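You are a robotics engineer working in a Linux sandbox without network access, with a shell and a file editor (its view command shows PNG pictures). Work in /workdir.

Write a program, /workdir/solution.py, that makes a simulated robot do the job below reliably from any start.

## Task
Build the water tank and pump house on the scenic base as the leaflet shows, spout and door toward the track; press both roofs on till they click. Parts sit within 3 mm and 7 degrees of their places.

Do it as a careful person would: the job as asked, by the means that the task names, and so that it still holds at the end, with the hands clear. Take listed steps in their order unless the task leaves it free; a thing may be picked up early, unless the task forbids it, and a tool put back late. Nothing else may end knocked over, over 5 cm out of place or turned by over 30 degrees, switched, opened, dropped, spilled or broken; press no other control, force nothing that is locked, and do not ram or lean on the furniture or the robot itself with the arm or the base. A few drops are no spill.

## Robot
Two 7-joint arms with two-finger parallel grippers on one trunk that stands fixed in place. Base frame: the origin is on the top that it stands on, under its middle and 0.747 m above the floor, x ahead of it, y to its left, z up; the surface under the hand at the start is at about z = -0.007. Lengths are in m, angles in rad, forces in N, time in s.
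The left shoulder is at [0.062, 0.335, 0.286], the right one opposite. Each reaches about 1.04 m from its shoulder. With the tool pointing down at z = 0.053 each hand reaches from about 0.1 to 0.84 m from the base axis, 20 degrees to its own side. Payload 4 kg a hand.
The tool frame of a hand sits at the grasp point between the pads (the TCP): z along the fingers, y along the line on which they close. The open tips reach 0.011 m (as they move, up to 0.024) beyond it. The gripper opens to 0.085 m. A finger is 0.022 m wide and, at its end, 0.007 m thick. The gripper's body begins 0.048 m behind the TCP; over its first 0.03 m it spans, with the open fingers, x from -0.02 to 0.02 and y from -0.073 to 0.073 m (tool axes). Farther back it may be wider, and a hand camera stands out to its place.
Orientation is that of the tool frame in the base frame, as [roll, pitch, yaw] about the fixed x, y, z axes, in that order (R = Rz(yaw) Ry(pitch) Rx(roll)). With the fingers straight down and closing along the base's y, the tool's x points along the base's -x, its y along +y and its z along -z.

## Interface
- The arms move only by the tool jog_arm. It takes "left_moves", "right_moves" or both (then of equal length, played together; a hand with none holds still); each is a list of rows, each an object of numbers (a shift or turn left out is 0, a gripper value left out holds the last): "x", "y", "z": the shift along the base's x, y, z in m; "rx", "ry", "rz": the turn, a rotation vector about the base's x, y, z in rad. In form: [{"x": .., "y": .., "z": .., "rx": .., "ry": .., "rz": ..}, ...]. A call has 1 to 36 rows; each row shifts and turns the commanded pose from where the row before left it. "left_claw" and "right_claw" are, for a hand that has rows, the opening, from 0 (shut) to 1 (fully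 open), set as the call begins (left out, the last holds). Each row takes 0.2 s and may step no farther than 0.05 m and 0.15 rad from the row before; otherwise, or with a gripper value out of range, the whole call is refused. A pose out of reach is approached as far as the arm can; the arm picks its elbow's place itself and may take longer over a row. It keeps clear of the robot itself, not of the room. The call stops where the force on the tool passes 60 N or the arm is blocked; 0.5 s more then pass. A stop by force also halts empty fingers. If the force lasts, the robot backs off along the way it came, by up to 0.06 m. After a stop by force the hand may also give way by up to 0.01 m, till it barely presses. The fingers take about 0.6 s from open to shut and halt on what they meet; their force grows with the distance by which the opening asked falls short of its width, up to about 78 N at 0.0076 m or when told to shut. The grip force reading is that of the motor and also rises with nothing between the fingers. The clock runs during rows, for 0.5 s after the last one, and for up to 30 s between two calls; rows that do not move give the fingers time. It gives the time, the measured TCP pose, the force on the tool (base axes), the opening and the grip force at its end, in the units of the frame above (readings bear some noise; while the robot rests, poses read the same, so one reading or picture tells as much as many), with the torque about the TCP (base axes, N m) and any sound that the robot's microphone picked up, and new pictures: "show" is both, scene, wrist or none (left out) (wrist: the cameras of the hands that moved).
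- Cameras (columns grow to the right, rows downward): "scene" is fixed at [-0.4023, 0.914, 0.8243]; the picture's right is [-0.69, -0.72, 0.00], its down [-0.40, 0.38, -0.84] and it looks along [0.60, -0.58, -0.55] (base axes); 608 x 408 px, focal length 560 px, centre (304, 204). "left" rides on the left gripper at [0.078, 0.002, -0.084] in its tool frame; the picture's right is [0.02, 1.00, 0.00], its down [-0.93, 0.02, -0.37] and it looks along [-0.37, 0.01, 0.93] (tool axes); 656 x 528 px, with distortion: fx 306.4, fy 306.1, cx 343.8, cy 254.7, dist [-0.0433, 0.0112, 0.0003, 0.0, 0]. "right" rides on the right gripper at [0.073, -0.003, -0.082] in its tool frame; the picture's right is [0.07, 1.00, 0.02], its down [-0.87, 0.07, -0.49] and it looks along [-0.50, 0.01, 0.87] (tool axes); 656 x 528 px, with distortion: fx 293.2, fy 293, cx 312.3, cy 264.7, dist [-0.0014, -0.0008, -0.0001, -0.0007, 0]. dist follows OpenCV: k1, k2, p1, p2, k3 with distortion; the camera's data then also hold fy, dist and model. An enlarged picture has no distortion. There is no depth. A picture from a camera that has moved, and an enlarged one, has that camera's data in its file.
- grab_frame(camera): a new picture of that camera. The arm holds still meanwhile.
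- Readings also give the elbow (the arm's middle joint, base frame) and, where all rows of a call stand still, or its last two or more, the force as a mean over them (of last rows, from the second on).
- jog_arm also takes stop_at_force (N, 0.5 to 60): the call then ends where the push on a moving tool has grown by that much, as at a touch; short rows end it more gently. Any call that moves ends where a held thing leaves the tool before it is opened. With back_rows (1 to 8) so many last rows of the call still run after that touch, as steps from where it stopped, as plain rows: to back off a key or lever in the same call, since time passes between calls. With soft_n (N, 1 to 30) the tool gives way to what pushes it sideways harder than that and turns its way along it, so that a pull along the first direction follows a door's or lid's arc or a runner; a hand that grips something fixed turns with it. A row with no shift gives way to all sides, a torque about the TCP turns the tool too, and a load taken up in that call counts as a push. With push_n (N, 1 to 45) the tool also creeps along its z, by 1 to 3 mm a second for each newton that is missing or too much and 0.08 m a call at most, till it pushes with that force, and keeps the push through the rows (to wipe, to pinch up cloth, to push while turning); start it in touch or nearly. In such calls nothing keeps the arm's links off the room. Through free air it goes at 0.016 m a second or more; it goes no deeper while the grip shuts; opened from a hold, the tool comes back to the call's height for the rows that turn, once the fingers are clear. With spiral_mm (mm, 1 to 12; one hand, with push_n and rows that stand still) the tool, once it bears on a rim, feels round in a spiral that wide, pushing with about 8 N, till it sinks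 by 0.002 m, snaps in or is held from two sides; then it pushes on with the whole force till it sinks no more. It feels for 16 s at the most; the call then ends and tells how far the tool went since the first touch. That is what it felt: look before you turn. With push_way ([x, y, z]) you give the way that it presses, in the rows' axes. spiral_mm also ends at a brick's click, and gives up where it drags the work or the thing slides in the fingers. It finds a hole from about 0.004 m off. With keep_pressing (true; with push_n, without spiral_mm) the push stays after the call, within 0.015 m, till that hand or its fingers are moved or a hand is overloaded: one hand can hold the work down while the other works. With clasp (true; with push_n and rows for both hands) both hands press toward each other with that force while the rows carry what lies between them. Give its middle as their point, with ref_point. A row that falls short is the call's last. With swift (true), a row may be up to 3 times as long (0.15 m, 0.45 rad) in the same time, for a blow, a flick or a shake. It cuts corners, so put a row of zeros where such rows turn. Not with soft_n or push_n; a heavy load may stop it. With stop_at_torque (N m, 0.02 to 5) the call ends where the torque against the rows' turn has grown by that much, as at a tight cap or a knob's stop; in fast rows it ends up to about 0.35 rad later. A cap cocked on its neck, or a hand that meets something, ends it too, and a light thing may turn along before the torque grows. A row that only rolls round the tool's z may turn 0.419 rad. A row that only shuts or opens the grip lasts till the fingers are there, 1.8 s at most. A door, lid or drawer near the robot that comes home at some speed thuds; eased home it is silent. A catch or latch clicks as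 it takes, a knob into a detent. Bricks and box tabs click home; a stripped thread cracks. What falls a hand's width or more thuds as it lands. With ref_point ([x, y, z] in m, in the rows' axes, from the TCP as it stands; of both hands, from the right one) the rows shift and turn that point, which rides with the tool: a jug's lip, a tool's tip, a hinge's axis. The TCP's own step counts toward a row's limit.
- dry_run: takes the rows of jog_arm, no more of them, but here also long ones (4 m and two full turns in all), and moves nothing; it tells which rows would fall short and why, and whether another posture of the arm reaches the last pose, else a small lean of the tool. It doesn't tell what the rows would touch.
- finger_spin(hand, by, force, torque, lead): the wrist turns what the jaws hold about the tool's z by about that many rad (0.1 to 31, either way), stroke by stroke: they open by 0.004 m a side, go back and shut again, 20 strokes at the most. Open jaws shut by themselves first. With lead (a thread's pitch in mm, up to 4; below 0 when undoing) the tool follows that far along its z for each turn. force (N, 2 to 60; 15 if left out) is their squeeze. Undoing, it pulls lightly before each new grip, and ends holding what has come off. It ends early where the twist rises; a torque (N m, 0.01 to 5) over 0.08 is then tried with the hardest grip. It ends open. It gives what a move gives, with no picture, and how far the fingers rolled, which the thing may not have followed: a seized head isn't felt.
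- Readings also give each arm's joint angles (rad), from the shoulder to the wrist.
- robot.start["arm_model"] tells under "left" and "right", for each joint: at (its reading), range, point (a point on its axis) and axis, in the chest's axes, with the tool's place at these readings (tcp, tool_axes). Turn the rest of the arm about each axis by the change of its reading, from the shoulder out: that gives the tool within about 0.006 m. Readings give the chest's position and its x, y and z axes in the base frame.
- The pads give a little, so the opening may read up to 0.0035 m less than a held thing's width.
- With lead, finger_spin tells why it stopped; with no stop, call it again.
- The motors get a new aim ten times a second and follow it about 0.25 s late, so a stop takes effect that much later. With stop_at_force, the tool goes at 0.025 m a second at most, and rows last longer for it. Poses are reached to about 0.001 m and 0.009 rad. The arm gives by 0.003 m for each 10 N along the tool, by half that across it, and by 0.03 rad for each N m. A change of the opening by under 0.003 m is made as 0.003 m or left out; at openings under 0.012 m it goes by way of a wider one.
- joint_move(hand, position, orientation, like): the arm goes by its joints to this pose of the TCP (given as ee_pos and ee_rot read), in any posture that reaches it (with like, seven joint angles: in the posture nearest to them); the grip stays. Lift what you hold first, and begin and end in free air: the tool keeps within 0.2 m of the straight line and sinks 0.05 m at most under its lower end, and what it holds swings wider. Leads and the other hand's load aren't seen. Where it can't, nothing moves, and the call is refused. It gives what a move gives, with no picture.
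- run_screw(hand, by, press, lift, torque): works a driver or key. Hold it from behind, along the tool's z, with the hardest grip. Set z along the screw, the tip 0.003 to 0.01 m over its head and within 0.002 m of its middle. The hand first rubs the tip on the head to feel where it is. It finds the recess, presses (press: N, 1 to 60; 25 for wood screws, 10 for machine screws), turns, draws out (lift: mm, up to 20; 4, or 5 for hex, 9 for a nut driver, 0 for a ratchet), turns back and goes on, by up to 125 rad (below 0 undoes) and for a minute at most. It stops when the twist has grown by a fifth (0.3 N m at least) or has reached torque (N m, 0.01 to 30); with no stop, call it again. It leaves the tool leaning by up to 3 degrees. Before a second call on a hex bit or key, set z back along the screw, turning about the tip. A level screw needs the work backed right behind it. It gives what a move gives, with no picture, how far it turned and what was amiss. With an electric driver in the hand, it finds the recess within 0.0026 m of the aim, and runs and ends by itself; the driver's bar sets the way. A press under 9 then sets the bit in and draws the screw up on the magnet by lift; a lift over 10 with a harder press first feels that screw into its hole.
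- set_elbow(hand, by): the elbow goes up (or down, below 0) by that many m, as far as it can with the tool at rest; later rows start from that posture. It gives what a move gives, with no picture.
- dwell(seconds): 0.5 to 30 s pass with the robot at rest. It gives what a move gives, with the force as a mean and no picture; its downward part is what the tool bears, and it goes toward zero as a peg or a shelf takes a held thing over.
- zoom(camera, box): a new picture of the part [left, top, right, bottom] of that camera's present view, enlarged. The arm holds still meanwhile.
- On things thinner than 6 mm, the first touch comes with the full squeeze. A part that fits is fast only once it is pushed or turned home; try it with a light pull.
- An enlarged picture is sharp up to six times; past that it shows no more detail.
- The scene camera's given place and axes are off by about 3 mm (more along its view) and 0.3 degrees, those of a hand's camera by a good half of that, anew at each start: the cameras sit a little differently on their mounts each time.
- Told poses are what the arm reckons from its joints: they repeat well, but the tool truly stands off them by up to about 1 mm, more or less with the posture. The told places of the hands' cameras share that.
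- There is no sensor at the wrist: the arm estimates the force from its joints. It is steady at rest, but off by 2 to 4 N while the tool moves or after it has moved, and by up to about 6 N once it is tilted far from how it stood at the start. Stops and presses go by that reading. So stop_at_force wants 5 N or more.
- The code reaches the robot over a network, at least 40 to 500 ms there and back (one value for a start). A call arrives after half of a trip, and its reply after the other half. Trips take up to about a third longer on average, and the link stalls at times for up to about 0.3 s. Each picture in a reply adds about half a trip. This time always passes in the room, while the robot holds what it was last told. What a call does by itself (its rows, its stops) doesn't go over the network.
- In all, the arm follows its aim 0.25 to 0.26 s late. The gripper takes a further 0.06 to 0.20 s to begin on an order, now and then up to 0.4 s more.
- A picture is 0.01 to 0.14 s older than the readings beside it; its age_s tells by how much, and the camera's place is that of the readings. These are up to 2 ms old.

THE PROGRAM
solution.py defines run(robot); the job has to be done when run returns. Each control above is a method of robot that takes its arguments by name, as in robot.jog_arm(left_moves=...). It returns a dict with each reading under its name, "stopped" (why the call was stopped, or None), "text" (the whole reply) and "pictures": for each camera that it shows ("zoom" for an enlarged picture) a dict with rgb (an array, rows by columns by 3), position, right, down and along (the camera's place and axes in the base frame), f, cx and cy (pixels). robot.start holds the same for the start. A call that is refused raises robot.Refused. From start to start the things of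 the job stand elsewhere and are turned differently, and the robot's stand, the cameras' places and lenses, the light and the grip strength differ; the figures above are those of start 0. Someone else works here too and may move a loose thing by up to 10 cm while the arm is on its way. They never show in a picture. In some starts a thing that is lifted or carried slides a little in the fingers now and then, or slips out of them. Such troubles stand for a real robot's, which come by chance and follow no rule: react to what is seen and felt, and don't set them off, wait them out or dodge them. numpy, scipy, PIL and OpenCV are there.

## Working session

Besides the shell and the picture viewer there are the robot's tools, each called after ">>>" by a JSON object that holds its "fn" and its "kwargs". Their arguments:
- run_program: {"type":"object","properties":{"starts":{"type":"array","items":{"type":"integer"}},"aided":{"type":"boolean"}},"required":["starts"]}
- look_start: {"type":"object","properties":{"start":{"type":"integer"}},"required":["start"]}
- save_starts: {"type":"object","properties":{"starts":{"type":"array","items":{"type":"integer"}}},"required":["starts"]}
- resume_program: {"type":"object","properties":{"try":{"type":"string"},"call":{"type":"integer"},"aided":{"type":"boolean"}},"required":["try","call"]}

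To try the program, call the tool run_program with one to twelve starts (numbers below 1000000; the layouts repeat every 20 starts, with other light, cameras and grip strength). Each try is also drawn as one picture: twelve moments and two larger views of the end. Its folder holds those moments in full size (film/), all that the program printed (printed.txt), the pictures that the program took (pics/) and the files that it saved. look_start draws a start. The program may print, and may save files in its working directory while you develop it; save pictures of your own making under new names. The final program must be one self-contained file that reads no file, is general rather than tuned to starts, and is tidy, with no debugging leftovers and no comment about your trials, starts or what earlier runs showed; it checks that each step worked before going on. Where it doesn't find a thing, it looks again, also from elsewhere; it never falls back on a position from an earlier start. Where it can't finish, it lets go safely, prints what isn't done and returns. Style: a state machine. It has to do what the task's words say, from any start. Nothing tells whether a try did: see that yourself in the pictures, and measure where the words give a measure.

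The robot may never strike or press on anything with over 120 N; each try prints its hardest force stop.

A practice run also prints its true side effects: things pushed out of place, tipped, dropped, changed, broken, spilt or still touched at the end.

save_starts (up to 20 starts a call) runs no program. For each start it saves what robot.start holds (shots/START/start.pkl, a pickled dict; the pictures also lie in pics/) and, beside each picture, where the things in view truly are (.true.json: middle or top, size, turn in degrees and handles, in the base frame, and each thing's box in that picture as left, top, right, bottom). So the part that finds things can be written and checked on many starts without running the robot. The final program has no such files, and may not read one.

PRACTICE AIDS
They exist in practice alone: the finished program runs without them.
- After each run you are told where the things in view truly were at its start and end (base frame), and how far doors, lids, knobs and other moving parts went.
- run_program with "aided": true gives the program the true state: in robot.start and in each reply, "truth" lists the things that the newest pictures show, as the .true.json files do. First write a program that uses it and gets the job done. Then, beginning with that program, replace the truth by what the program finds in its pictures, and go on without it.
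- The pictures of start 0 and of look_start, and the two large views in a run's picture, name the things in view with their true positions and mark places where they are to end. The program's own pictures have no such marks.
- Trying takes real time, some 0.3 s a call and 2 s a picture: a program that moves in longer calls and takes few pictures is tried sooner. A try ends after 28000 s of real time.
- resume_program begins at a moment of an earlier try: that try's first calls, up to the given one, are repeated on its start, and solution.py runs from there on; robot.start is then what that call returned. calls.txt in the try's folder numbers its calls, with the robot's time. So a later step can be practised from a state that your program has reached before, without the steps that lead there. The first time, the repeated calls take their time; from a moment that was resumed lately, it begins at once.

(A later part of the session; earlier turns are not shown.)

View /workdir/runs/002_start1/pics/000_right.png

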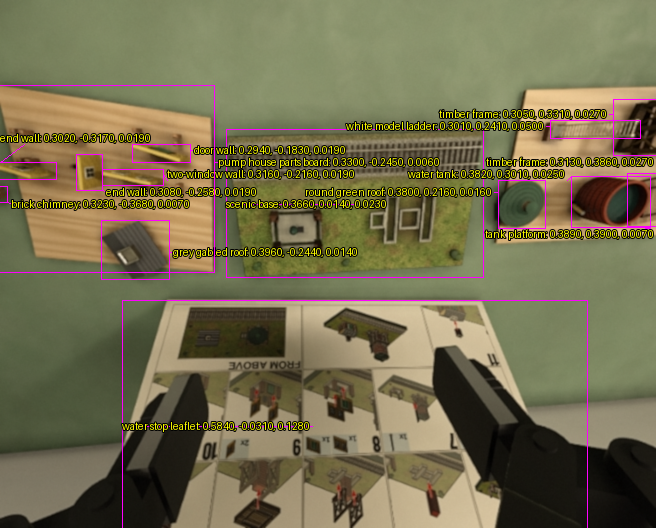

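View /workdir/shots/0/pics/000_right.png

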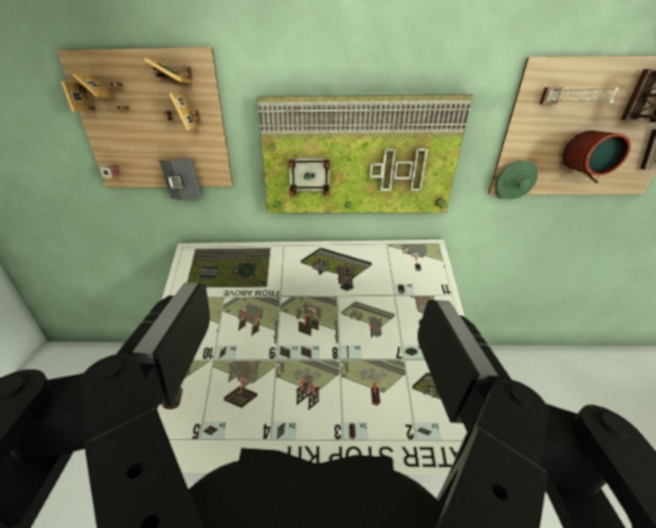

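```bash
cd /workdir; cat > tab.py <<'E'
import json,collections,pickle
T=collections.defaultdict(list)
for s in range(20):
    seen={}
    for c in ['scene','right','left']:
        for t in json.load(open(f'shots/{s}/pics/000_{c}.true.json'))['things']:
            seen[(t['name'],tuple(t['centre']))]=t
    for (n,_),t in seen.items(): T[n].append((s,t))
for n,l in T.items():
    print(n)
    for s,t in l: print('  ',s,t['centre'],t['size'],t['yaw'],t['tilt'],t['foot_top_z'],{k:v for k,v in t.items() if k not in('name','centre','size','yaw','tilt','foot_top_z','box')} or '')
E
python3 tab.py | sed 's/0\.\([0-9]\)/.\1/g; s/, /,/g; s/^ *//' | head -420
```

```text
scenic base
0 [.367,.012,.019] [.26,.148,.052] -85.0 0 [-.007,.045] 
1 [.366,.014,.023] [.274,.156,.055] -92.0 0 [-.004,.05] 
2 [.36,.05,.028] [.286,.163,.057] -79.0 0 [.0,.057] 
3 [.388,.025,.024] [.282,.161,.056] -78.0 0 [-.005,.052] 
4 [.281,-.053,.024] [.289,.165,.058] -93.0 0 [-.005,.053] 
5 [.31,.02,.019] [.285,.163,.057] -96.0 0 [-.009,.048] 
6 [.385,.024,.023] [.285,.163,.057] -94.0 0 [-.006,.051] 
7 [.375,.004,.023] [.285,.163,.057] -103.0 0 [-.005,.052] 
8 [.35,.032,.025] [.279,.159,.056] -87.0 0 [-.003,.052] 
9 [.327,.009,.021] [.27,.154,.054] -92.0 0 [-.006,.048] 
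10 [.323,.01,.023] [.259,.148,.052] -9.0 0 [-.003,.049] 
11 [.315,-.033,.027] [.297,.17,.059] -85.0 0 [-.003,.056] 
12 [.332,-.063,.02] [.279,.159,.056] -105.0 0 [-.007,.048] 
13 [.4,-.025,.023] [.271,.155,.054] -99.0 0 [-.004,.05] 
14 [.37,.01,.017] [.264,.151,.053] -102.0 0 [-.01,.043] 
15 [.31,-.042,.018] [.265,.152,.053] -91.0 0 [-.009,.044] 
16 [.329,-.028,.019] [.26,.148,.052] -93.0 0 [-.007,.045] 
17 [.348,-.043,.018] [.262,.15,.052] -101.0 0 [-.008,.045] 
18 [.362,.032,.019] [.286,.163,.057] -83.0 0 [-.009,.048] 
19 [.402,-.041,.019] [.259,.148,.052] -77.0 0 [-.007,.045] 
red pipe casing
0 [.2,.379,.016] [.017,.017,.048] -131.0 0 [-.007,.04] 
1 [.249,.455,.021] [.018,.018,.05] .0 0 [-.004,.046] 
2 [.166,.337,.026] [.018,.018,.052] 68.0 0 [.0,.052] 
3 [.214,.413,.027] [.018,.018,.052] 17.0 0 [.001,.053] 
4 [.233,.234,.028] [.019,.019,.053] 162.0 0 [.001,.054] 
5 [.245,.298,.023] [.018,.018,.052] -73.0 0 [-.003,.049] 
6 [.356,.321,.026] [.018,.018,.052] 124.0 0 [.0,.053] 
7 [.364,.293,.027] [.018,.018,.052] -95.0 0 [.001,.053] 
8 [.216,.331,.028] [.018,.018,.051] 36.0 0 [.003,.054] 
9 [.201,.309,.018] [.017,.017,.05] -62.0 0 [-.006,.043] 
10 [.197,.44,.021] [.017,.017,.048] 53.0 0 [-.003,.045] 
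11 [.212,.271,.031] [.019,.019,.055] -87.0 0 [.003,.058] 
12 [.378,.373,.018] [.018,.018,.051] -77.0 0 [-.007,.044] 
13 [.35,.417,.021] [.017,.017,.05] 136.0 0 [-.004,.046] 
14 [.287,.32,-.001] [.017,.017,.048] 77.0 90 [-.01,.007] 
15 [.205,.26,.021] [.017,.017,.049] -158.0 0 [-.003,.045] 
16 [.209,.275,.016] [.017,.017,.048] 116.0 0 [-.007,.04] 
17 [.276,.291,.016] [.017,.017,.048] -65.0 0 [-.008,.04] 
18 [.236,.32,.023] [.018,.018,.052] -76.0 0 [-.003,.049] 
19 [.19,.273,.017] [.017,.017,.047] 5.0 0 [-.007,.041] 
timber frame
0 [.272,.374,.022] [.008,.048,.048] 96.0 0 [-.002,.046] 
0 [.269,.34,.022] [.008,.048,.048] 95.0 0 [-.002,.046] 
1 [.313,.386,.027] [.009,.051,.051] 84.0 0 [.001,.052] 
1 [.305,.331,.027] [.009,.051,.051] 77.0 0 [.001,.052] 
2 [.214,.398,.032] [.009,.053,.053] 118.0 0 [.006,.059] 
2 [.221,.369,.032] [.009,.053,.053] 101.0 0 [.006,.059] 
3 [.233,.39,.028] [.009,.052,.052] 103.0 0 [.001,.054] 
3 [.243,.34,.028] [.009,.052,.052] 102.0 0 [.001,.054] 
4 [.229,.317,.028] [.009,.054,.054] 74.0 0 [.001,.055] 
4 [.22,.289,.028] [.009,.054,.054] 87.0 0 [.001,.055] 
5 [.292,.397,.023] [.009,.053,.053] 97.0 0 [-.003,.05] 
5 [.28,.364,.023] [.009,.053,.053] 85.0 0 [-.003,.05] 
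6 [.329,.441,.027] [.009,.053,.053] 88.0 0 [.0,.053] 
6 [.333,.368,.027] [.009,.053,.053] 86.0 0 [.0,.053] 
7 [.389,.4,.027] [.009,.053,.053] 77.0 0 [.001,.054] 
7 [.36,.334,.027] [.009,.053,.053] 67.0 0 [.001,.054] 
8 [.253,.414,.029] [.009,.052,.052] 93.0 0 [.003,.054] 
8 [.238,.376,.029] [.009,.052,.052] 94.0 0 [.003,.054] 
9 [.26,.41,.024] [.009,.05,.05] 85.0 0 [-.001,.05] 
9 [.261,.321,.024] [.009,.05,.05] 69.0 0 [-.001,.05] 
10 [.253,.391,.027] [.008,.048,.048] 9.0 0 [.003,.051] 
10 [.258,.359,.027] [.008,.048,.048] 9.0 0 [.003,.051] 
11 [.181,.368,.031] [.01,.055,.055] 104.0 0 [.003,.058] 
11 [.206,.299,.031] [.01,.055,.055] -85.0 0 [.003,.058] 
12 [.358,.331,.024] [.009,.052,.052] 75.0 0 [-.001,.05] 
12 [.345,.283,.024] [.009,.052,.052] 75.0 0 [-.001,.05] 
13 [.385,.367,.027] [.009,.05,.05] 81.0 0 [.002,.052] 
13 [.377,.319,.027] [.009,.05,.05] 81.0 0 [.002,.052] 
14 [.38,.399,.02] [.008,.049,.049] 78.0 0 [-.004,.045] 
14 [.37,.353,.02] [.008,.049,.049] 78.0 0 [-.004,.045] 
15 [.242,.342,.021] [.009,.049,.049] 89.0 0 [-.003,.046] 
15 [.23,.309,.021] [.009,.049,.049] 88.0 0 [-.003,.046] 
16 [.278,.357,.022] [.008,.048,.048] 87.0 0 [-.002,.046] 
16 [.292,.287,.022] [.008,.048,.048] 97.0 0 [-.002,.046] 
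17 [.351,.346,.022] [.008,.049,.049] 79.0 0 [-.002,.046] 
17 [.335,.317,.022] [.008,.049,.049] 78.0 0 [-.002,.046] 
18 [.237,.408,.023] [.009,.053,.053] 97.0 0 [-.003,.05] 
18 [.243,.358,.023] [.009,.053,.053] 97.0 0 [-.003,.05] 
19 [.266,.303,.023] [.008,.048,.048] 119.0 0 [-.001,.047] 
19 [.254,.257,.023] [.008,.048,.048] 103.0 0 [-.001,.047] 
tank platform
0 [.32,.415,.004] [.051,.054,.011] 17.0 0 [-.002,.01] 
1 [.389,.39,.007] [.054,.057,.012] 7.0 0 [.001,.014] 
2 [.306,.464,.012] [.056,.059,.013] 83.0 0 [.006,.018] 
3 [.347,.444,.006] [.055,.059,.013] -157.0 6 [-.005,.017] 
4 [.329,.325,.008] [.057,.06,.013] 91.0 0 [.001,.014] 
5 [.403,.402,.003] [.056,.059,.013] -15.0 0 [-.003,.009] 
6 [.431,.408,.007] [.056,.059,.013] 4.0 0 [.0,.013] 
7 [.458,.383,.007] [.056,.059,.013] 83.0 0 [.001,.014] 
8 [.331,.41,.009] [.055,.058,.012] 165.0 0 [.003,.015] 
9 [.349,.445,.003] [.053,.056,.012] -178.0 6 [-.006,.012] 
10 [.342,.429,.007] [.051,.054,.011] 52.0 7 [-.003,.017] 
11 [.33,.358,.01] [.058,.062,.013] -44.0 0 [.003,.016] 
12 [.446,.282,.005] [.055,.058,.012] 14.0 0 [-.001,.011] 
13 [.494,.347,.008] [.053,.056,.012] -95.0 0 [.002,.014] 
14 [.49,.4,.0] [.052,.055,.012] 27.0 7 [-.01,.011] 
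15 [.318,.332,.003] [.052,.055,.012] -101.0 0 [-.003,.008] 
16 [.366,.346,.004] [.051,.054,.012] 112.0 0 [-.002,.01] 
17 [.447,.374,.002] [.052,.054,.012] -58.0 6 [-.008,.011] 
18 [.347,.421,.003] [.056,.059,.013] -79.0 0 [-.003,.009] 
19 [.311,.369,.003] [.051,.054,.011] -101.0 8 [-.007,.014] 
water tank
0 [.342,.306,.02] [.048,.065,.044] 113.0 0 [-.002,.043] 
1 [.382,.301,.025] [.051,.068,.047] 12.0 0 [.001,.048] 
2 [.342,.35,.03] [.053,.071,.049] 18.0 0 [.006,.055] 
3 [.364,.331,.026] [.052,.07,.048] 56.0 0 [.001,.05] 
4 [.324,.234,.026] [.054,.072,.05] 179.0 0 [.001,.051] 
5 [.345,.336,.021] [.053,.071,.049] -84.0 0 [-.003,.045] 
6 [.418,.295,.025] [.053,.071,.049] 76.0 0 [.0,.049] 
7 [.456,.298,.025] [.053,.071,.049] 51.0 0 [.001,.05] 
8 [.339,.32,.027] [.052,.07,.048] -64.0 0 [.003,.05] 
9 [.336,.293,.022] [.05,.067,.046] 103.0 0 [-.001,.046] 
10 [.352,.223,.025] [.048,.065,.044] 37.0 0 [.003,.047] 
11 [.324,.17,.029] [.055,.074,.051] -68.0 0 [.003,.054] 
12 [.401,.125,.022] [.052,.07,.048] -68.0 0 [-.001,.046] 
13 [.445,.283,.025] [.05,.068,.047] 129.0 0 [.002,.048] 
14 [.445,.214,.018] [.049,.066,.045] 62.0 0 [-.004,.041] 
15 [.329,.235,.019] [.049,.066,.045] -38.0 0 [-.003,.042] 
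16 [.367,.269,.02] [.048,.065,.045] -106.0 0 [-.002,.043] 
17 [.402,.241,.02] [.049,.065,.045] -142.0 0 [-.002,.043] 
18 [.367,.233,.021] [.053,.071,.049] -36.0 0 [-.003,.046] 
19 [.359,.272,.021] [.048,.065,.044] 49.0 0 [-.001,.043] 
white model ladder
0 [.277,.233,.045] [.011,.012,.093] -85.0 0 [-.002,.091] 
1 [.301,.241,.05] [.012,.013,.098] -92.0 0 [.001,.099] 
2 [.244,.252,.057] [.012,.013,.102] -79.0 0 [.006,.108] 
3 [.268,.226,.052] [.012,.013,.101] -78.0 0 [.001,.102] 
4 [.215,.17,.053] [.012,.013,.103] -93.0 0 [.001,.104] 
5 [.271,.246,.048] [.012,.013,.102] -95.0 0 [-.003,.098] 
6 [.325,.25,.051] [.012,.013,.102] -94.0 0 [.0,.102] 
7 [.351,.236,.052] [.012,.013,.102] -103.0 0 [.001,.103] 
8 [.263,.249,.052] [.012,.013,.099] -87.0 0 [.003,.102] 
9 [.26,.236,.048] [.012,.013,.096] -92.0 0 [-.001,.096] 
10 [.252,.238,.049] [.011,.012,.092] -9.0 0 [.003,.095] 
11 [.218,.176,.056] [.013,.014,.106] -85.0 0 [.003,.109] 
12 [.316,.171,.048] [.012,.013,.1] -105.0 0 [-.001,.098] 
13 [.361,.208,.05] [.012,.013,.097] -99.0 0 [.002,.099] 
14 [.347,.246,.043] [.011,.012,.094] -102.0 0 [-.004,.09] 
15 [.24,.185,.044] [.011,.012,.095] -91.0 0 [-.003,.091] 
16 [.27,.203,.045] [.011,.012,.093] -93.0 0 [-.002,.091] 
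17 [.321,.194,.045] [.011,.012,.094] -101.0 0 [-.002,.091] 
18 [.259,.24,.048] [.012,.013,.102] -83.0 0 [-.003,.099] 
19 [.285,.17,.045] [.011,.012,.092] -76.0 0 [-.001,.091] 
door wall
0 [.285,-.224,.015] [.041,.004,.033] -115.0 0 [-.002,.031] 
1 [.294,-.183,.019] [.043,.004,.035] 69.0 0 [.001,.036] 
2 [.372,-.154,.024] [.045,.004,.036] 4.0 0 [.006,.042] 
3 [.4,-.222,.019] [.044,.004,.036] -29.0 0 [.001,.037] 
4 [.216,-.283,.02] [.045,.005,.037] -24.0 0 [.001,.038] 
5 [.207,-.208,.015] [.045,.004,.036] 78.0 0 [-.003,.033] 
6 [.316,-.195,.018] [.045,.004,.036] 72.0 0 [.0,.037] 
7 [.271,-.193,.019] [.045,.004,.036] 77.0 0 [.001,.037] 
8 [.295,-.222,.02] [.044,.004,.035] 156.0 0 [.003,.038] 
9 [.238,-.223,.016] [.042,.004,.034] 41.0 0 [-.001,.034] 
10 [.218,-.221,.019] [.041,.004,.033] -179.0 0 [.003,.036] 
11 [.239,-.307,.022] [.047,.005,.038] 165.0 0 [.003,.041] 
12 [.249,-.264,.016] [.044,.004,.035] -158.0 0 [-.001,.034] 
13 [.322,-.239,.019] [.043,.004,.035] -8.0 0 [.002,.036] 
14 [.27,-.231,.013] [.041,.004,.034] 126.0 0 [-.004,.029] 
15 [.251,-.277,.014] [.042,.004,.034] -19.0 0 [-.003,.03] 
16 [.262,-.247,.015] [.041,.004,.033] 44.0 0 [-.002,.031] 
17 [.215,-.277,.014] [.041,.004,.033] -14.0 0 [-.002,.031] 
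18 [.322,-.221,.015] [.045,.004,.036] -23.0 0 [-.003,.033] 
19 [.42,-.264,.015] [.041,.004,.033] 33.0 0 [-.001,.031] 
two-window wall
0 [.326,-.211,.015] [.041,.004,.033] 23.0 0 [-.002,.031] 
1 [.316,-.216,.019] [.043,.004,.035] 73.0 0 [.001,.036] 
2 [.334,-.179,.024] [.045,.004,.036] -73.0 0 [.006,.042] 
3 [.35,-.224,.019] [.044,.004,.036] 171.0 0 [.001,.037] 
4 [.26,-.287,.02] [.045,.005,.037] 126.0 0 [.001,.038] 
5 [.269,-.226,.015] [.045,.004,.036] 83.0 0 [-.003,.033] 
6 [.372,-.206,.018] [.045,.004,.036] 61.0 0 [.0,.037] 
7 [.316,-.206,.019] [.045,.004,.036] 83.0 0 [.001,.037] 
8 [.349,-.217,.02] [.044,.004,.035] 9.0 0 [.003,.038] 
9 [.275,-.219,.016] [.042,.004,.034] 45.0 0 [-.001,.034] 
10 [.255,-.207,.019] [.041,.004,.033] 82.0 0 [.003,.036] 
11 [.206,-.314,.022] [.047,.005,.038] 136.0 0 [.003,.041] 
12 [.21,-.262,.016] [.044,.004,.035] -10.0 0 [-.001,.034] 
13 [.281,-.252,.019] [.043,.004,.035] 162.0 0 [.002,.036] 
14 [.223,-.217,.013] [.041,.004,.034] 84.0 0 [-.004,.029] 
15 [.221,-.253,.014] [.042,.004,.034] -164.0 0 [-.003,.03] 
16 [.214,-.258,.015] [.041,.004,.033] -27.0 0 [-.002,.031] 
17 [.244,-.282,.014] [.041,.004,.033] 21.0 0 [-.002,.031] 
18 [.383,-.207,.015] [.045,.004,.036] 8.0 0 [-.003,.033] 
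19 [.375,-.264,.015] [.041,.004,.033] -118.0 0 [-.001,.031] 
end wall
0 [.306,-.316,.015] [.03,.004,.033] 48.0 0 [-.002,.031] 
0 [.319,-.34,.015] [.03,.004,.033] 5.0 0 [-.002,.031] 
1 [.308,-.258,.019] [.031,.004,.035] 166.0 0 [.001,.036] 
1 [.302,-.317,.019] [.031,.004,.035] 67.0 0 [.001,.036] 
2 [.368,-.262,.024] [.033,.004,.036] -59.0 0 [.006,.042] 
2 [.363,-.302,.024] [.033,.004,.036] -87.0 0 [.006,.042] 
3 [.378,-.304,.019] [.032,.004,.036] 102.0 0 [.001,.037] 
3 [.387,-.339,.019] [.032,.004,.036] -125.0 0 [.001,.037] 
4 [.223,-.388,.02] [.033,.005,.037] 34.0 0 [.001,.038] 
4 [.229,-.417,.02] [.033,.005,.037] -146.0 0 [.001,.038] 
5 [.216,-.293,.015] [.033,.004,.036] 168.0 0 [-.003,.033] 
5 [.206,-.341,.015] [.033,.004,.036] 48.0 0 [-.003,.033] 
6 [.301,-.293,.018] [.033,.004,.036] -125.0 0 [.0,.037] 
6 [.305,-.332,.018] [.033,.004,.036] 5.0 0 [.0,.037] 
7 [.248,-.28,.019] [.033,.004,.036] 161.0 0 [.001,.037] 
7 [.224,-.333,.019] [.033,.004,.036] 168.0 0 [.001,.037] 
8 [.301,-.304,.02] [.032,.004,.035] -127.0 0 [.003,.038] 
8 [.313,-.318,.02] [.032,.004,.035] 48.0 0 [.003,.038] 
9 [.244,-.298,.017] [.031,.004,.034] -43.0 0 [-.001,.034] 
9 [.257,-.332,.017] [.031,.004,.034] -127.0 0 [-.001,.034] 
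10 [.229,-.295,.019] [.03,.004,.033] 177.0 0 [.003,.036] 
10 [.237,-.325,.019] [.03,.004,.033] 72.0 0 [.003,.036] 
11 [.243,-.389,.022] [.034,.005,.038] 98.0 0 [.003,.041] 
11 [.281,-.44,.022] [.034,.005,.038] -4.0 0 [.003,.041] 
12 [.209,-.335,.016] [.032,.004,.035] -112.0 0 [-.001,.034] 
12 [.186,-.394,.016] [.032,.004,.035] -49.0 0 [-.001,.034] 
13 [.286,-.329,.019] [.031,.004,.035] -18.0 0 [.002,.036] 
13 [.29,-.371,.019] [.031,.004,.035] 7.0 0 [.002,.036] 
14 [.213,-.269,.013] [.03,.004,.034] 116.0 0 [-.004,.029] 
14 [.193,-.315,.013] [.03,.004,.034] 135.0 0 [-.004,.029] 
15 [.207,-.316,.014] [.03,.004,.034] 34.0 0 [-.003,.03] 
15 [.192,-.368,.014] [.03,.004,.034] -93.0 0 [-.003,.03] 
16 [.233,-.304,.015] [.03,.004,.033] -11.0 0 [-.002,.031] 
16 [.246,-.367,.015] [.03,.004,.033] -126.0 0 [-.002,.031] 
17 [.228,-.343,.014] [.03,.004,.033] -127.0 0 [-.002,.031] 
17 [.21,-.399,.014] [.03,.004,.033] -89.0 0 [-.002,.031] 
18 [.342,-.311,.015] [.033,.004,.036] 174.0 0 [-.003,.033] 
18 [.329,-.349,.015] [.033,.004,.036] 118.0 0 [-.003,.033] 
19 [.419,-.323,.015] [.03,.004,.033] 101.0 0 [-.001,.031] 
19 [.426,-.368,.015] [.03,.004,.033] -134.0 0 [-.001,.031] 
brick chimney
0 [.408,-.327,.009] [.012,.012,.021] -1.0 0 [-.002,.019] 
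1 [.323,-.368,.007] [.013,.013,.022] -98.0 0 [-.004,.018] 
2 [.426,-.304,.017] [.013,.013,.023] -25.0 0 [.006,.029] 
3 [.477,-.359,.013] [.013,.013,.023] -2.0 0 [.001,.025] 
4 [.261,-.336,.013] [.014,.014,.024] 173.0 0 [.001,.025] 
5 [.244,-.169,.008] [.013,.013,.023] 13.0 0 [-.003,.02] 
6 [.378,-.283,.012] [.013,.013,.023] 176.0 0 [.0,.024] 
7 [.33,-.277,.013] [.013,.013,.023] 19.0 0 [.001,.024] 
8 [.366,-.311,.014] [.013,.013,.023] -21.0 0 [.003,.026] 
9 [.306,-.24,.01] [.013,.013,.022] -10.0 0 [-.001,.022] 
10 [.267,-.32,.013] [.012,.012,.021] -36.0 0 [.003,.024] 
11 [.347,-.404,.015] [.014,.014,.024] -17.0 0 [.003,.028] 
12 [.232,-.227,.01] [.013,.013,.023] -83.0 0 [-.001,.021] 
13 [.317,-.349,.013] [.013,.013,.022] -118.0 0 [.002,.024] 
14 [.228,-.162,.007] [.012,.012,.022] -93.0 0 [-.004,.018] 
15 [.268,-.428,.008] [.013,.013,.022] 74.0 0 [-.003,.019] 
16 [.238,-.221,.009] [.012,.012,.021] 89.0 0 [-.002,.02] 
17 [.22,-.313,.009] [.012,.012,.022] 68.0 0 [-.002,.019] 
18 [.414,-.345,.008] [.013,.013,.023] 7.0 0 [-.003,.02] 
19 [.492,-.361,.009] [.012,.012,.021] -162.0 0 [-.001,.02] 
round green roof
0 [.379,.232,.012] [.053,.053,.028] 11.0 0 [-.002,.026] 
1 [.38,.216,.016] [.056,.056,.029] 151.0 0 [.001,.031] 
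2 [.436,-.163,.021] [.058,.058,.031] 5.0 0 [.006,.036] 
3 [.362,.253,.017] [.057,.057,.03] 108.0 0 [.001,.032] 
4 [.325,.155,.017] [.059,.059,.031] -75.0 0 [.001,.032] 
5 [.367,.252,.012] [.058,.058,.031] 17.0 0 [-.003,.027] 
6 [.442,-.257,.016] [.058,.058,.031] 21.0 0 [.0,.031] 
7 [.458,.171,.016] [.058,.058,.031] 164.0 0 [.001,.032] 
8 [.35,.254,.018] [.057,.057,.03] 97.0 0 [.003,.033] 
9 [.33,.219,.014] [.055,.055,.029] -31.0 0 [-.001,.028] 
10 [.329,-.202,.017] [.053,.053,.028] 56.0 0 [.003,.03] 
11 [.306,.278,.019] [.06,.06,.032] 37.0 0 [.003,.035] 
12 [.423,.193,.013] [.057,.057,.03] -179.0 0 [-.001,.028] 
13 [.455,.169,.016] [.055,.055,.029] 69.0 0 [.002,.031] 
14 [.434,.313,.01] [.054,.054,.028] -151.0 0 [-.004,.024] 
15 [.345,.15,.011] [.054,.054,.028] -87.0 0 [-.003,.025] 
16 [.386,.197,.012] [.053,.053,.028] 24.0 0 [-.002,.026] 
17 [.445,.135,.01] [.053,.053,.028] 167.0 13 [-.01,.03] 
18 [.333,.321,.012] [.058,.058,.031] -47.0 0 [-.003,.027] 
19 [.361,.16,.012] [.053,.053,.028] -114.0 0 [-.001,.026] 
grey gabled roof
0 [.413,-.234,.01] [.054,.045,.024] -172.0 0 [-.002,.022] 
1 [.396,-.244,.014] [.057,.048,.025] 19.0 0 [.001,.027] 
2 [.335,.235,.019] [.059,.05,.026] -83.0 0 [.006,.032] 
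3 [.471,-.204,.014] [.059,.049,.026] -152.0 0 [.001,.027] 
4 [.295,-.406,.015] [.06,.051,.027] 32.0 0 [.001,.028] 
5 [.342,-.276,.01] [.059,.05,.026] 95.0 0 [-.003,.023] 
6 [.438,.221,.013] [.059,.05,.026] 69.0 0 [.0,.027] 
7 [.401,-.187,.014] [.059,.05,.026] 37.0 6 [-.003,.031] 
8 [.401,-.233,.016] [.058,.049,.026] -47.0 0 [.003,.028] 
9 [.333,-.181,.012] [.056,.047,.025] -92.0 0 [-.001,.024] 
10 [.314,.328,.015] [.054,.045,.024] 2.0 0 [.003,.027] 
11 [.329,-.296,.017] [.062,.052,.027] -109.0 0 [.003,.031] 
12 [.311,-.273,.011] [.058,.049,.026] -14.0 0 [-.001,.024] 
13 [.378,-.41,.012] [.056,.048,.025] 148.0 9 [-.006,.03] 
14 [.367,-.277,.003] [.055,.046,.024] 166.0 1 [-.01,.016] 
15 [.316,-.252,.009] [.055,.046,.024] 21.0 0 [-.003,.021] 
16 [.326,-.275,.01] [.054,.045,.024] 162.0 0 [-.002,.022] 
17 [.274,-.411,.01] [.054,.046,.024] -28.0 0 [-.002,.022] 
18 [.434,-.18,.01] [.059,.05,.026] -84.0 0 [-.003,.023] 
19 [.477,-.272,.01] [.054,.045,.024] -17.0 0 [-.001,.022] 
water stop leaflet
0 [.594,-.038,.125] [.42,.193,.265] -84.0 0 [-.007,.258] 
1 [.584,-.031,.128] [.42,.193,.265] -96.0 0 [-.004,.261] 
2 [.572,.139,.132] [.42,.193,.265] -8.0 0 [.0,.265] 
3 [.602,.029,.128] [.42,.193,.265] -74.0 0 [-.005,.261] 
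4 [.506,.014,.128] [.42,.193,.265] -94.0 0 [-.005,.26] 
5 [.512,-.061,.123] [.42,.193,.265] -96.0 0 [-.009,.256] 
6 [.614,.004,.127] [.42,.193,.265] -94.0 0 [-.006,.259] 
7 [.598,.049,.127] [.42,.193,.265] -10.0 0 [-.005,.26] 
8 [.566,.096,.129] [.42,.193,.265] -82.0 0 [-.003,.262] 
9 [.541,.093,.126] [.42,.193,.265] -95.0 0 [-.006,.259] 
10 [.532,.057,.13] [.42,.193,.265] -89.0 0 [-.003,.262] 
11 [.521,-.073,.13] [.42,.193,.265] -84.0 0 [-.003,.262] 
12 [.533,-.083,.125] [.42,.193,.265] -103.0 0 [-.007,.258] 
13 [.626,.015,.129] [.42,.193,.265] -95.0 0 [-.004,.261] 
14 [.601,.029,.123] [.42,.193,.265] -104.0 0 [-.01,.256] 
15 [.542,.006,.124] [.42,.193,.265] -91.0 0 [-.009,.256] 
16 [.535,-.125,.125] [.42,.193,.265] -89.0 0 [-.007,.258] 
17 [.563,-.108,.125] [.42,.193,.265] -10.0 0 [-.008,.257] 
18 [.58,.156,.123] [.42,.193,.265] -81.0 0 [-.009,.256] 
19 [.636,-.059,.126] [.42,.193,.265] -74.0 0 [-.007,.258] 
water tank parts board
0 [.313,.308,.0] [.219,.163,.014] -85.0 0 [-.007,.007] 
3 [.296,.312,.003] [.238,.178,.015] -78.0 0 [-.005,.01] 
5 [.323,.322,-.002] [.24,.179,.015] -95.0 0 [-.009,.006] 
6 [.376,.326,.002] [.241,.179,.015] -94.0 0 [-.006,.009] 
7 [.413,.303,.002] [.24,.179,.015] -103.0 0 [-.005,.01] 
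8 [.303,.329,.004] [.235,.175,.015] -87.0 0 [-.003,.012] 
9 [.305,.31,.001] [.228,.17,.014] -92.0 0 [-.006,.008] 
11 [.258,.263,.005] [.25,.187,.016] -85.0 0 [-.003,.013] 
12 [.379,.235,.0] [.235,.175,.015] -105.0 0 [-.007,.007] 
13 [.415,.276,.003] [.229,.171,.015] -99.0 0 [-.004,.011] 
14 [.404,.309,-.003] [.222,.166,.014] -102.0 0 [-.01,.004] 
15 [.284,.258,-.002] [.224,.167,.014] -91.0 0 [-.009,.005] 
16 [.315,.273,.0] [.219,.163,.014] -93.0 0 [-.007,.007] 
17 [.376,.257,-.001] [.221,.165,.014] -101.0 0 [-.008,.006] 
18 [.294,.325,-.002] [.241,.18,.015] -83.0 0 [-.009,.006] 
pump house parts board
1 [.33,-.245,.006] [.195,.172,.021] -101.0 0 [-.004,.017] 
2 [.388,-.216,.011] [.204,.18,.022] -82.0 0 [.0,.022] 
4 [.27,-.337,.006] [.206,.182,.023] -93.0 0 [-.005,.018] 
10 [.263,-.267,.007] [.185,.163,.02] -93.0 0 [-.003,.017] 
19 [.443,-.298,.003] [.185,.163,.02] -82.0 0 [-.007,.013] 
```

```bash
cd /workdir; python3 - <<'E'
import pickle, numpy as np
from scipy.spatial.transform import Rotation as Ro
np.set_printoptions(precision=3,suppress=True,linewidth=200)
for s in range(20):
    d=pickle.load(open(f'shots/{s}/start.pkl','rb'))
    for h in ['left','right']:
        p=d['pictures'][h]; R=Ro.from_euler('xyz',d[h+'_ee_rot']).as_matrix()
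        print(s,h[0],np.array(d[h+'_ee_pos']),R.T@(p['position']-d[h+'_ee_pos']),R.T@p['along'],(R.T@p['right'])[0].round(2),p['f'],p['cx'],p['cy'],p.get('dist',[0])[0],p['rgb'].shape[:2],p.get('model'))
E
python3 - <<'E'
from PIL import Image
W=Image.new('RGB',(656*3,300*7))
for s in range(20):
    im=Image.open(f'/workdir/shots/{s}/pics/000_right.png').crop((0,0,656,300))
    W.paste(im,((s%3)*656,(s//3)*300))
W.save('/workdir/pics/all_right.png')
E
```

```text
0 l [0.515 0.453 0.302] [ 0.077  0.003 -0.086] [-0.371  0.01   0.929] 0.02 306.4 343.8 254.7 -0.0433 (528, 656) radial
0 r [ 0.374 -0.044  0.337] [ 0.072 -0.003 -0.081] [-0.495  0.014  0.869] 0.07 293.2 312.3 264.7 -0.0014 (528, 656) radial
1 l [0.483 0.434 0.348] [ 0.082 -0.003 -0.087] [-0.383 -0.026  0.924] -0.04 275.2 334.8 263.6 0.0206 (528, 656) radial
1 r [ 0.373 -0.047  0.297] [ 0.081 -0.002 -0.083] [-0.394  0.054  0.918] -0.07 319.7 325.4 277.8 0.0221 (528, 656) radial
2 l [0.458 0.292 0.261] [ 0.079 -0.004 -0.089] [-0.354 -0.052  0.934] -0.02 331.6 324.2 259.4 -0.0246 (528, 656) radial
2 r [ 0.45  -0.095  0.274] [ 0.074  0.004 -0.08 ] [-0.478  0.023  0.878] -0.02 333.9 332.6 253.3 -0.0572 (528, 656) radial
3 l [0.451 0.302 0.333] [ 0.076 -0.002 -0.086] [-0.478 -0.049  0.877] -0.04 301.6 324.4 257.7 -0.0243 (528, 656) radial
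3 r [ 0.372 -0.056  0.305] [ 0.082 -0.003 -0.086] [-0.362 -0.004  0.932] -0.01 295.6 320.5 251.8 -0.0496 (528, 656) radial
4 l [0.502 0.209 0.285] [ 0.081  0.006 -0.085] [-0.468 -0.043  0.882] 0.06 295.8 314.4 252.6 0.0183 (528, 656) radial
4 r [ 0.434 -0.153  0.272] [ 0.074  0.003 -0.08 ] [-0.407  0.022  0.913] 0.06 301.6 328.7 268.7 -0.0131 (528, 656) radial
5 l [0.412 0.438 0.319] [ 0.079  0.004 -0.089] [-0.487  0.051  0.872] 0.05 284.4 325.2 273.0 -0.0163 (528, 656) radial
5 r [ 0.376 -0.002  0.323] [ 0.073  0.    -0.081] [-0.386  0.028  0.922] 0.06 246.3 320.9 265.6 0.0021 (528, 656) radial
6 l [0.49  0.235 0.261] [ 0.071 -0.005 -0.082] [-0.363 -0.029  0.931] -0.05 335.9 335.3 258.1 -0.055 (528, 656) radial
6 r [ 0.441 -0.129  0.257] [ 0.076  0.004 -0.079] [-0.494  0.059  0.867] 0.05 305.1 328.7 258.6 -0.0202 (528, 656) radial
7 l [0.495 0.417 0.32 ] [ 0.083  0.003 -0.089] [-0.405 -0.023  0.914] 0.05 316.3 312.0 270.8 -0.0451 (528, 656) radial
7 r [ 0.445 -0.116  0.297] [ 0.076  0.002 -0.08 ] [-0.373 -0.041  0.927] -0.08 337.4 321.7 254.6 -0.0017 (528, 656) radial
8 l [0.437 0.324 0.334] [ 0.073  0.001 -0.082] [-0.434  0.006  0.901] 0.04 304.0 317.5 253.3 -0.03 (528, 656) radial
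8 r [ 0.373 -0.055  0.333] [ 0.078  0.005 -0.084] [-0.353  0.014  0.935] 0.06 304.8 321.9 274.9 0.0095 (528, 656) radial
9 l [0.403 0.365 0.326] [ 0.071  0.005 -0.082] [-0.439  0.015  0.898] -0.02 301.6 325.4 265.7 0.0199 (528, 656) radial
9 r [ 0.376 -0.021  0.317] [ 0.078 -0.003 -0.083] [-0.458  0.003  0.889] 0.07 286.7 334.6 270.7 -0.0362 (528, 656) radial
10 l [0.42  0.188 0.323] [ 0.084  0.002 -0.089] [-0.471 -0.041  0.881] -0.01 270.6 331.1 263.5 -0.0459 (528, 656) radial
10 r [ 0.438 -0.138  0.25 ] [ 0.072  0.002 -0.079] [-0.441 -0.026  0.897] -0.1 320.2 324.1 257.3 -0.0359 (528, 656) radial
11 l [0.46 0.29 0.26] [ 0.075  0.002 -0.087] [-0.448 -0.064  0.892] -0.11 290.4 326.8 275.9 0.018 (528, 656) radial
11 r [ 0.372 -0.056  0.317] [ 0.081  0.006 -0.08 ] [-0.35   0.038  0.936] 0.04 281.1 334.7 256.1 -0.0091 (528, 656) radial
12 l [0.415 0.2   0.31 ] [ 0.078 -0.003 -0.084] [-0.468  0.044  0.883] 0.07 300.4 331.5 260.9 -0.0093 (528, 656) radial
12 r [ 0.438 -0.14   0.268] [ 0.079  0.005 -0.081] [-0.43  -0.046  0.901] -0.11 285.2 339.9 265.3 -0.0575 (528, 656) radial
13 l [0.461 0.287 0.301] [ 0.081  0.001 -0.087] [-0.404  0.07   0.912] -0.0 294.4 313.9 271.0 0.0176 (528, 656) radial
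13 r [ 0.432 -0.158  0.327] [ 0.079 -0.003 -0.082] [-0.431  0.041  0.901] -0.03 285.1 338.7 248.2 -0.0032 (528, 656) radial
14 l [0.5   0.467 0.236] [ 0.077 -0.005 -0.086] [-0.439  0.004  0.899] -0.05 322.2 326.1 253.0 -0.0399 (528, 656) radial
14 r [ 0.375 -0.029  0.325] [ 0.079 -0.005 -0.085] [-0.353 -0.033  0.935] -0.01 258.9 313.9 260.9 0.0016 (528, 656) radial
15 l [0.448 0.307 0.274] [ 0.075 -0.005 -0.082] [-0.43  -0.024  0.903] -0.03 295.8 347.7 265.0 -0.0308 (528, 656) radial
15 r [ 0.44  -0.135  0.259] [ 0.083  0.004 -0.083] [-0.385  0.033  0.922] -0.0 314.6 321.5 263.7 -0.0499 (528, 656) radial
16 l [0.46  0.289 0.287] [ 0.08  -0.004 -0.084] [-0.38  -0.014  0.925] -0.04 347.7 347.7 263.1 -0.0495 (528, 656) radial
16 r [ 0.365 -0.091  0.344] [ 0.075  0.005 -0.082] [-0.373  0.059  0.926] 0.07 276.1 318.9 266.7 0.0134 (528, 656) radial
17 l [0.47  0.273 0.263] [ 0.075 -0.    -0.087] [-0.394  0.045  0.918] 0.04 244.5 334.1 260.8 0.0143 (528, 656) radial
17 r [ 0.426 -0.172  0.305] [ 0.075 -0.004 -0.08 ] [-0.372  0.018  0.928] -0.06 306.4 315.2 268.5 -0.0509 (528, 656) radial
18 l [0.499 0.38  0.305] [ 0.083  0.005 -0.087] [-0.448 -0.051  0.893] 0.01 300.2 334.2 253.2 -0.0507 (528, 656) radial
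18 r [ 0.372 -0.05   0.316] [ 0.081  0.005 -0.083] [-0.431  0.053  0.901] 0.1 285.5 337.0 279.8 -0.031 (528, 656) radial
19 l [0.407 0.213 0.305] [ 0.081  0.007 -0.088] [-0.456 -0.052  0.888] -0.06 273.0 330.4 255.1 0.0083 (528, 656) radial
19 r [ 0.43  -0.162  0.292] [ 0.077 -0.005 -0.084] [-0.437 -0.007  0.9  ] -0.07 268.7 326.7 267.0 -0.0267 (528, 656) radial
```

View /workdir/pics/all_right.png

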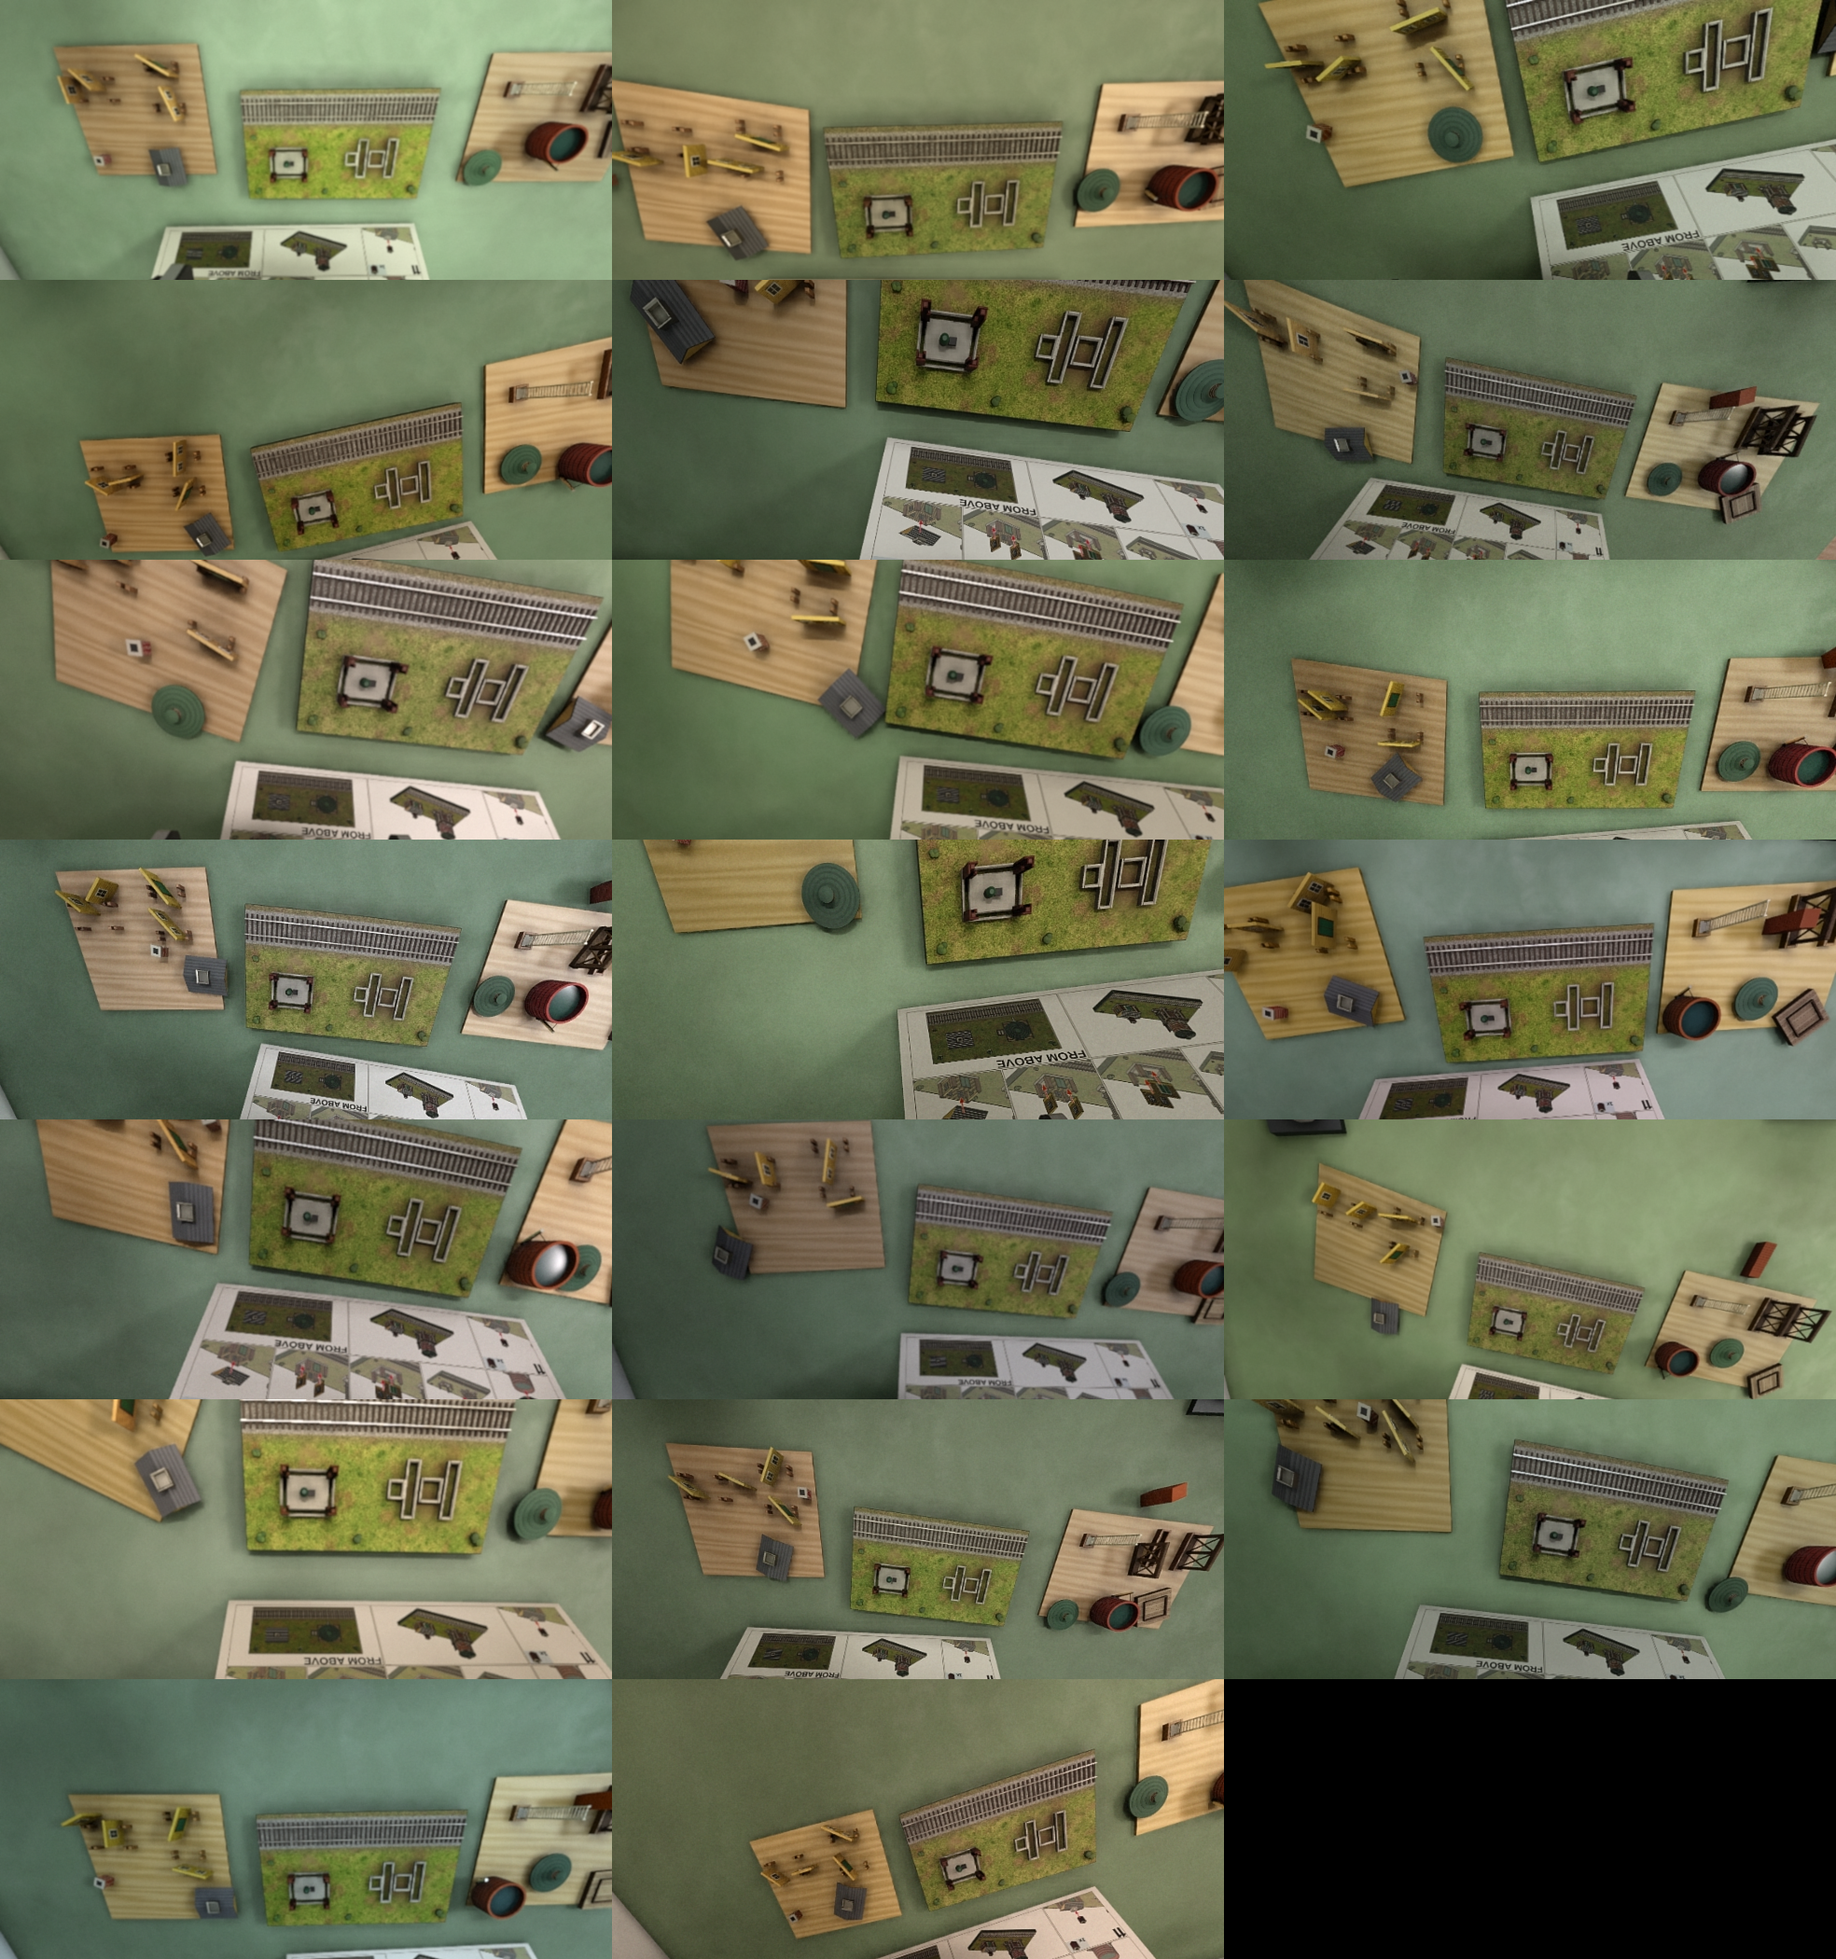

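```bash
cd /workdir; mkdir -p dev; cat > dev/xlib.py <<'E'
import numpy as np, pickle, cv2, time, os
from scipy.spatial.transform import Rotation as Ro
np.set_printoptions(precision=4,suppress=True,linewidth=200)
DOWN=np.diag([-1.,1.,-1.])
def Rz(a): return Ro.from_rotvec([0,0,a]).as_matrix()
def Ry(a): return Ro.from_rotvec([0,a,0]).as_matrix()
def Rx(a): return Ro.from_rotvec([a,0,0]).as_matrix()
class X:
    def __init__(s,robot):
        s.r=robot; s.last=robot.start; s.n=0
        s.mount={}
        for h in ('left','right'):
            p=robot.start.get('pictures',{}).get(h) or robot.grab_frame(camera=h)['pictures'][h]
            t,R=s.pose(h)
            s.mount[h]=(R.T@(p['position']-t),R.T@np.c_[p['right'],p['down'],p['along']],p)
    def pose(s,h):
        return np.array(s.last[h+'_ee_pos']),Ro.from_euler('xyz',s.last[h+'_ee_rot']).as_matrix()
    def go(s,h,p,R=None,claw=None,step=0.045,**kw):
        t,R0=s.pose(h)
        if R is None: R=R0
        d=np.array(p)-t; w=Ro.from_matrix(R@R0.T).as_rotvec()
        n=int(max(1,np.ceil(np.linalg.norm(d)/step),np.ceil(np.linalg.norm(w)/0.14)))
        row=dict(zip(['x','y','z','rx','ry','rz'],map(float,np.r_[d,w]/n)))
        a={h+'_moves':[row]*n}
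        if claw is not None: a[h+'_claw']=claw
        s.last=s.r.jog_arm(**a,**kw)
        t,R1=s.pose(h)
        print('go',h,np.array(p),'err',(t-p)*1e3,Ro.from_matrix(R1@R.T).as_rotvec(),s.last['stopped'],s.last[h+'_force'],s.last[h+'_joint angles'])
        return s.last
    def cam(s,h):
        t,R=s.pose(h); m=s.mount[h]
        return t+R@m[0],R@m[1],m[2]
    def zoom(s,h,P,rad,name):
        c,C,p=s.cam(h); q=C.T@(np.array(P)-c)
        x,y=q[:2]/q[2]; k=1+p['dist'][0]*(x*x+y*y)
        u=p['cx']+p['f']*x*k; v=p['cy']+p['f']*y*k; r=rad*p['f']/q[2]
        box=[max(0,u-r*656/528),max(0,v-r),min(656,u+r*656/528),min(528,v+r)]
        try: o=s.r.zoom(camera=h,box=[int(round(b)) for b in box])
        except s.r.Refused as e:
            print('refused',e,box); return
        z=o['pictures']['zoom']
        print(name,np.array(box),{k:(v if k!='rgb' else v.shape) for k,v in z.items()})
        z['truth']=o.get('truth'); z['tool']=s.pose(h)
        pickle.dump(z,open(name+'.pkl','wb')); cv2.imwrite(name+'.png',z['rgb'][::-1,::-1,::-1])
        return z
E
cat dev/xlib.py > solution.py; cat >> solution.py <<'E'
def run(robot):
    x=X(robot)
    print(os.getcwd(), os.listdir('.'), os.cpu_count())
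    print(robot.start.get('truth'))
    x.go('right',[0.33,-0.03,0.30],Ry(-0.6)@DOWN)
    o=robot.grab_frame(camera='right'); print(o['text'])
    x.zoom('right',[0.594,-0.038,0.125],0.17,'leaf')
    k=0
    for zz,xx in ((0.19,0.63),(0.12,0.58),(0.04,0.52)):
        for yy in (0.09,-0.04,-0.17):
            x.zoom('right',[xx,yy,zz],0.065,f'leaf{k}');k+=1
    x.go('right',[0.37,0.01,0.15],DOWN)
    o=robot.grab_frame(camera='right')
    x.zoom('right',[0.367,0.012,0.01],0.11,'base')
    x.zoom('right',[0.39,-0.05,0.01],0.045,'house')
    x.zoom('right',[0.38,0.06,0.01],0.045,'tower')
    o=robot.zoom(camera='right',box=[300,100,340,200]); print(o['text'],o['pictures']['zoom']['rgb'].shape,{k:v for k,v in o['pictures']['zoom'].items() if k!='rgb'})
    o=robot.zoom(camera='right',box=[300,100,400,200]); print(o['pictures']['zoom']['rgb'].shape,{k:v for k,v in o['pictures']['zoom'].items() if k!='rgb'})
E
```

```text
(no output)
```

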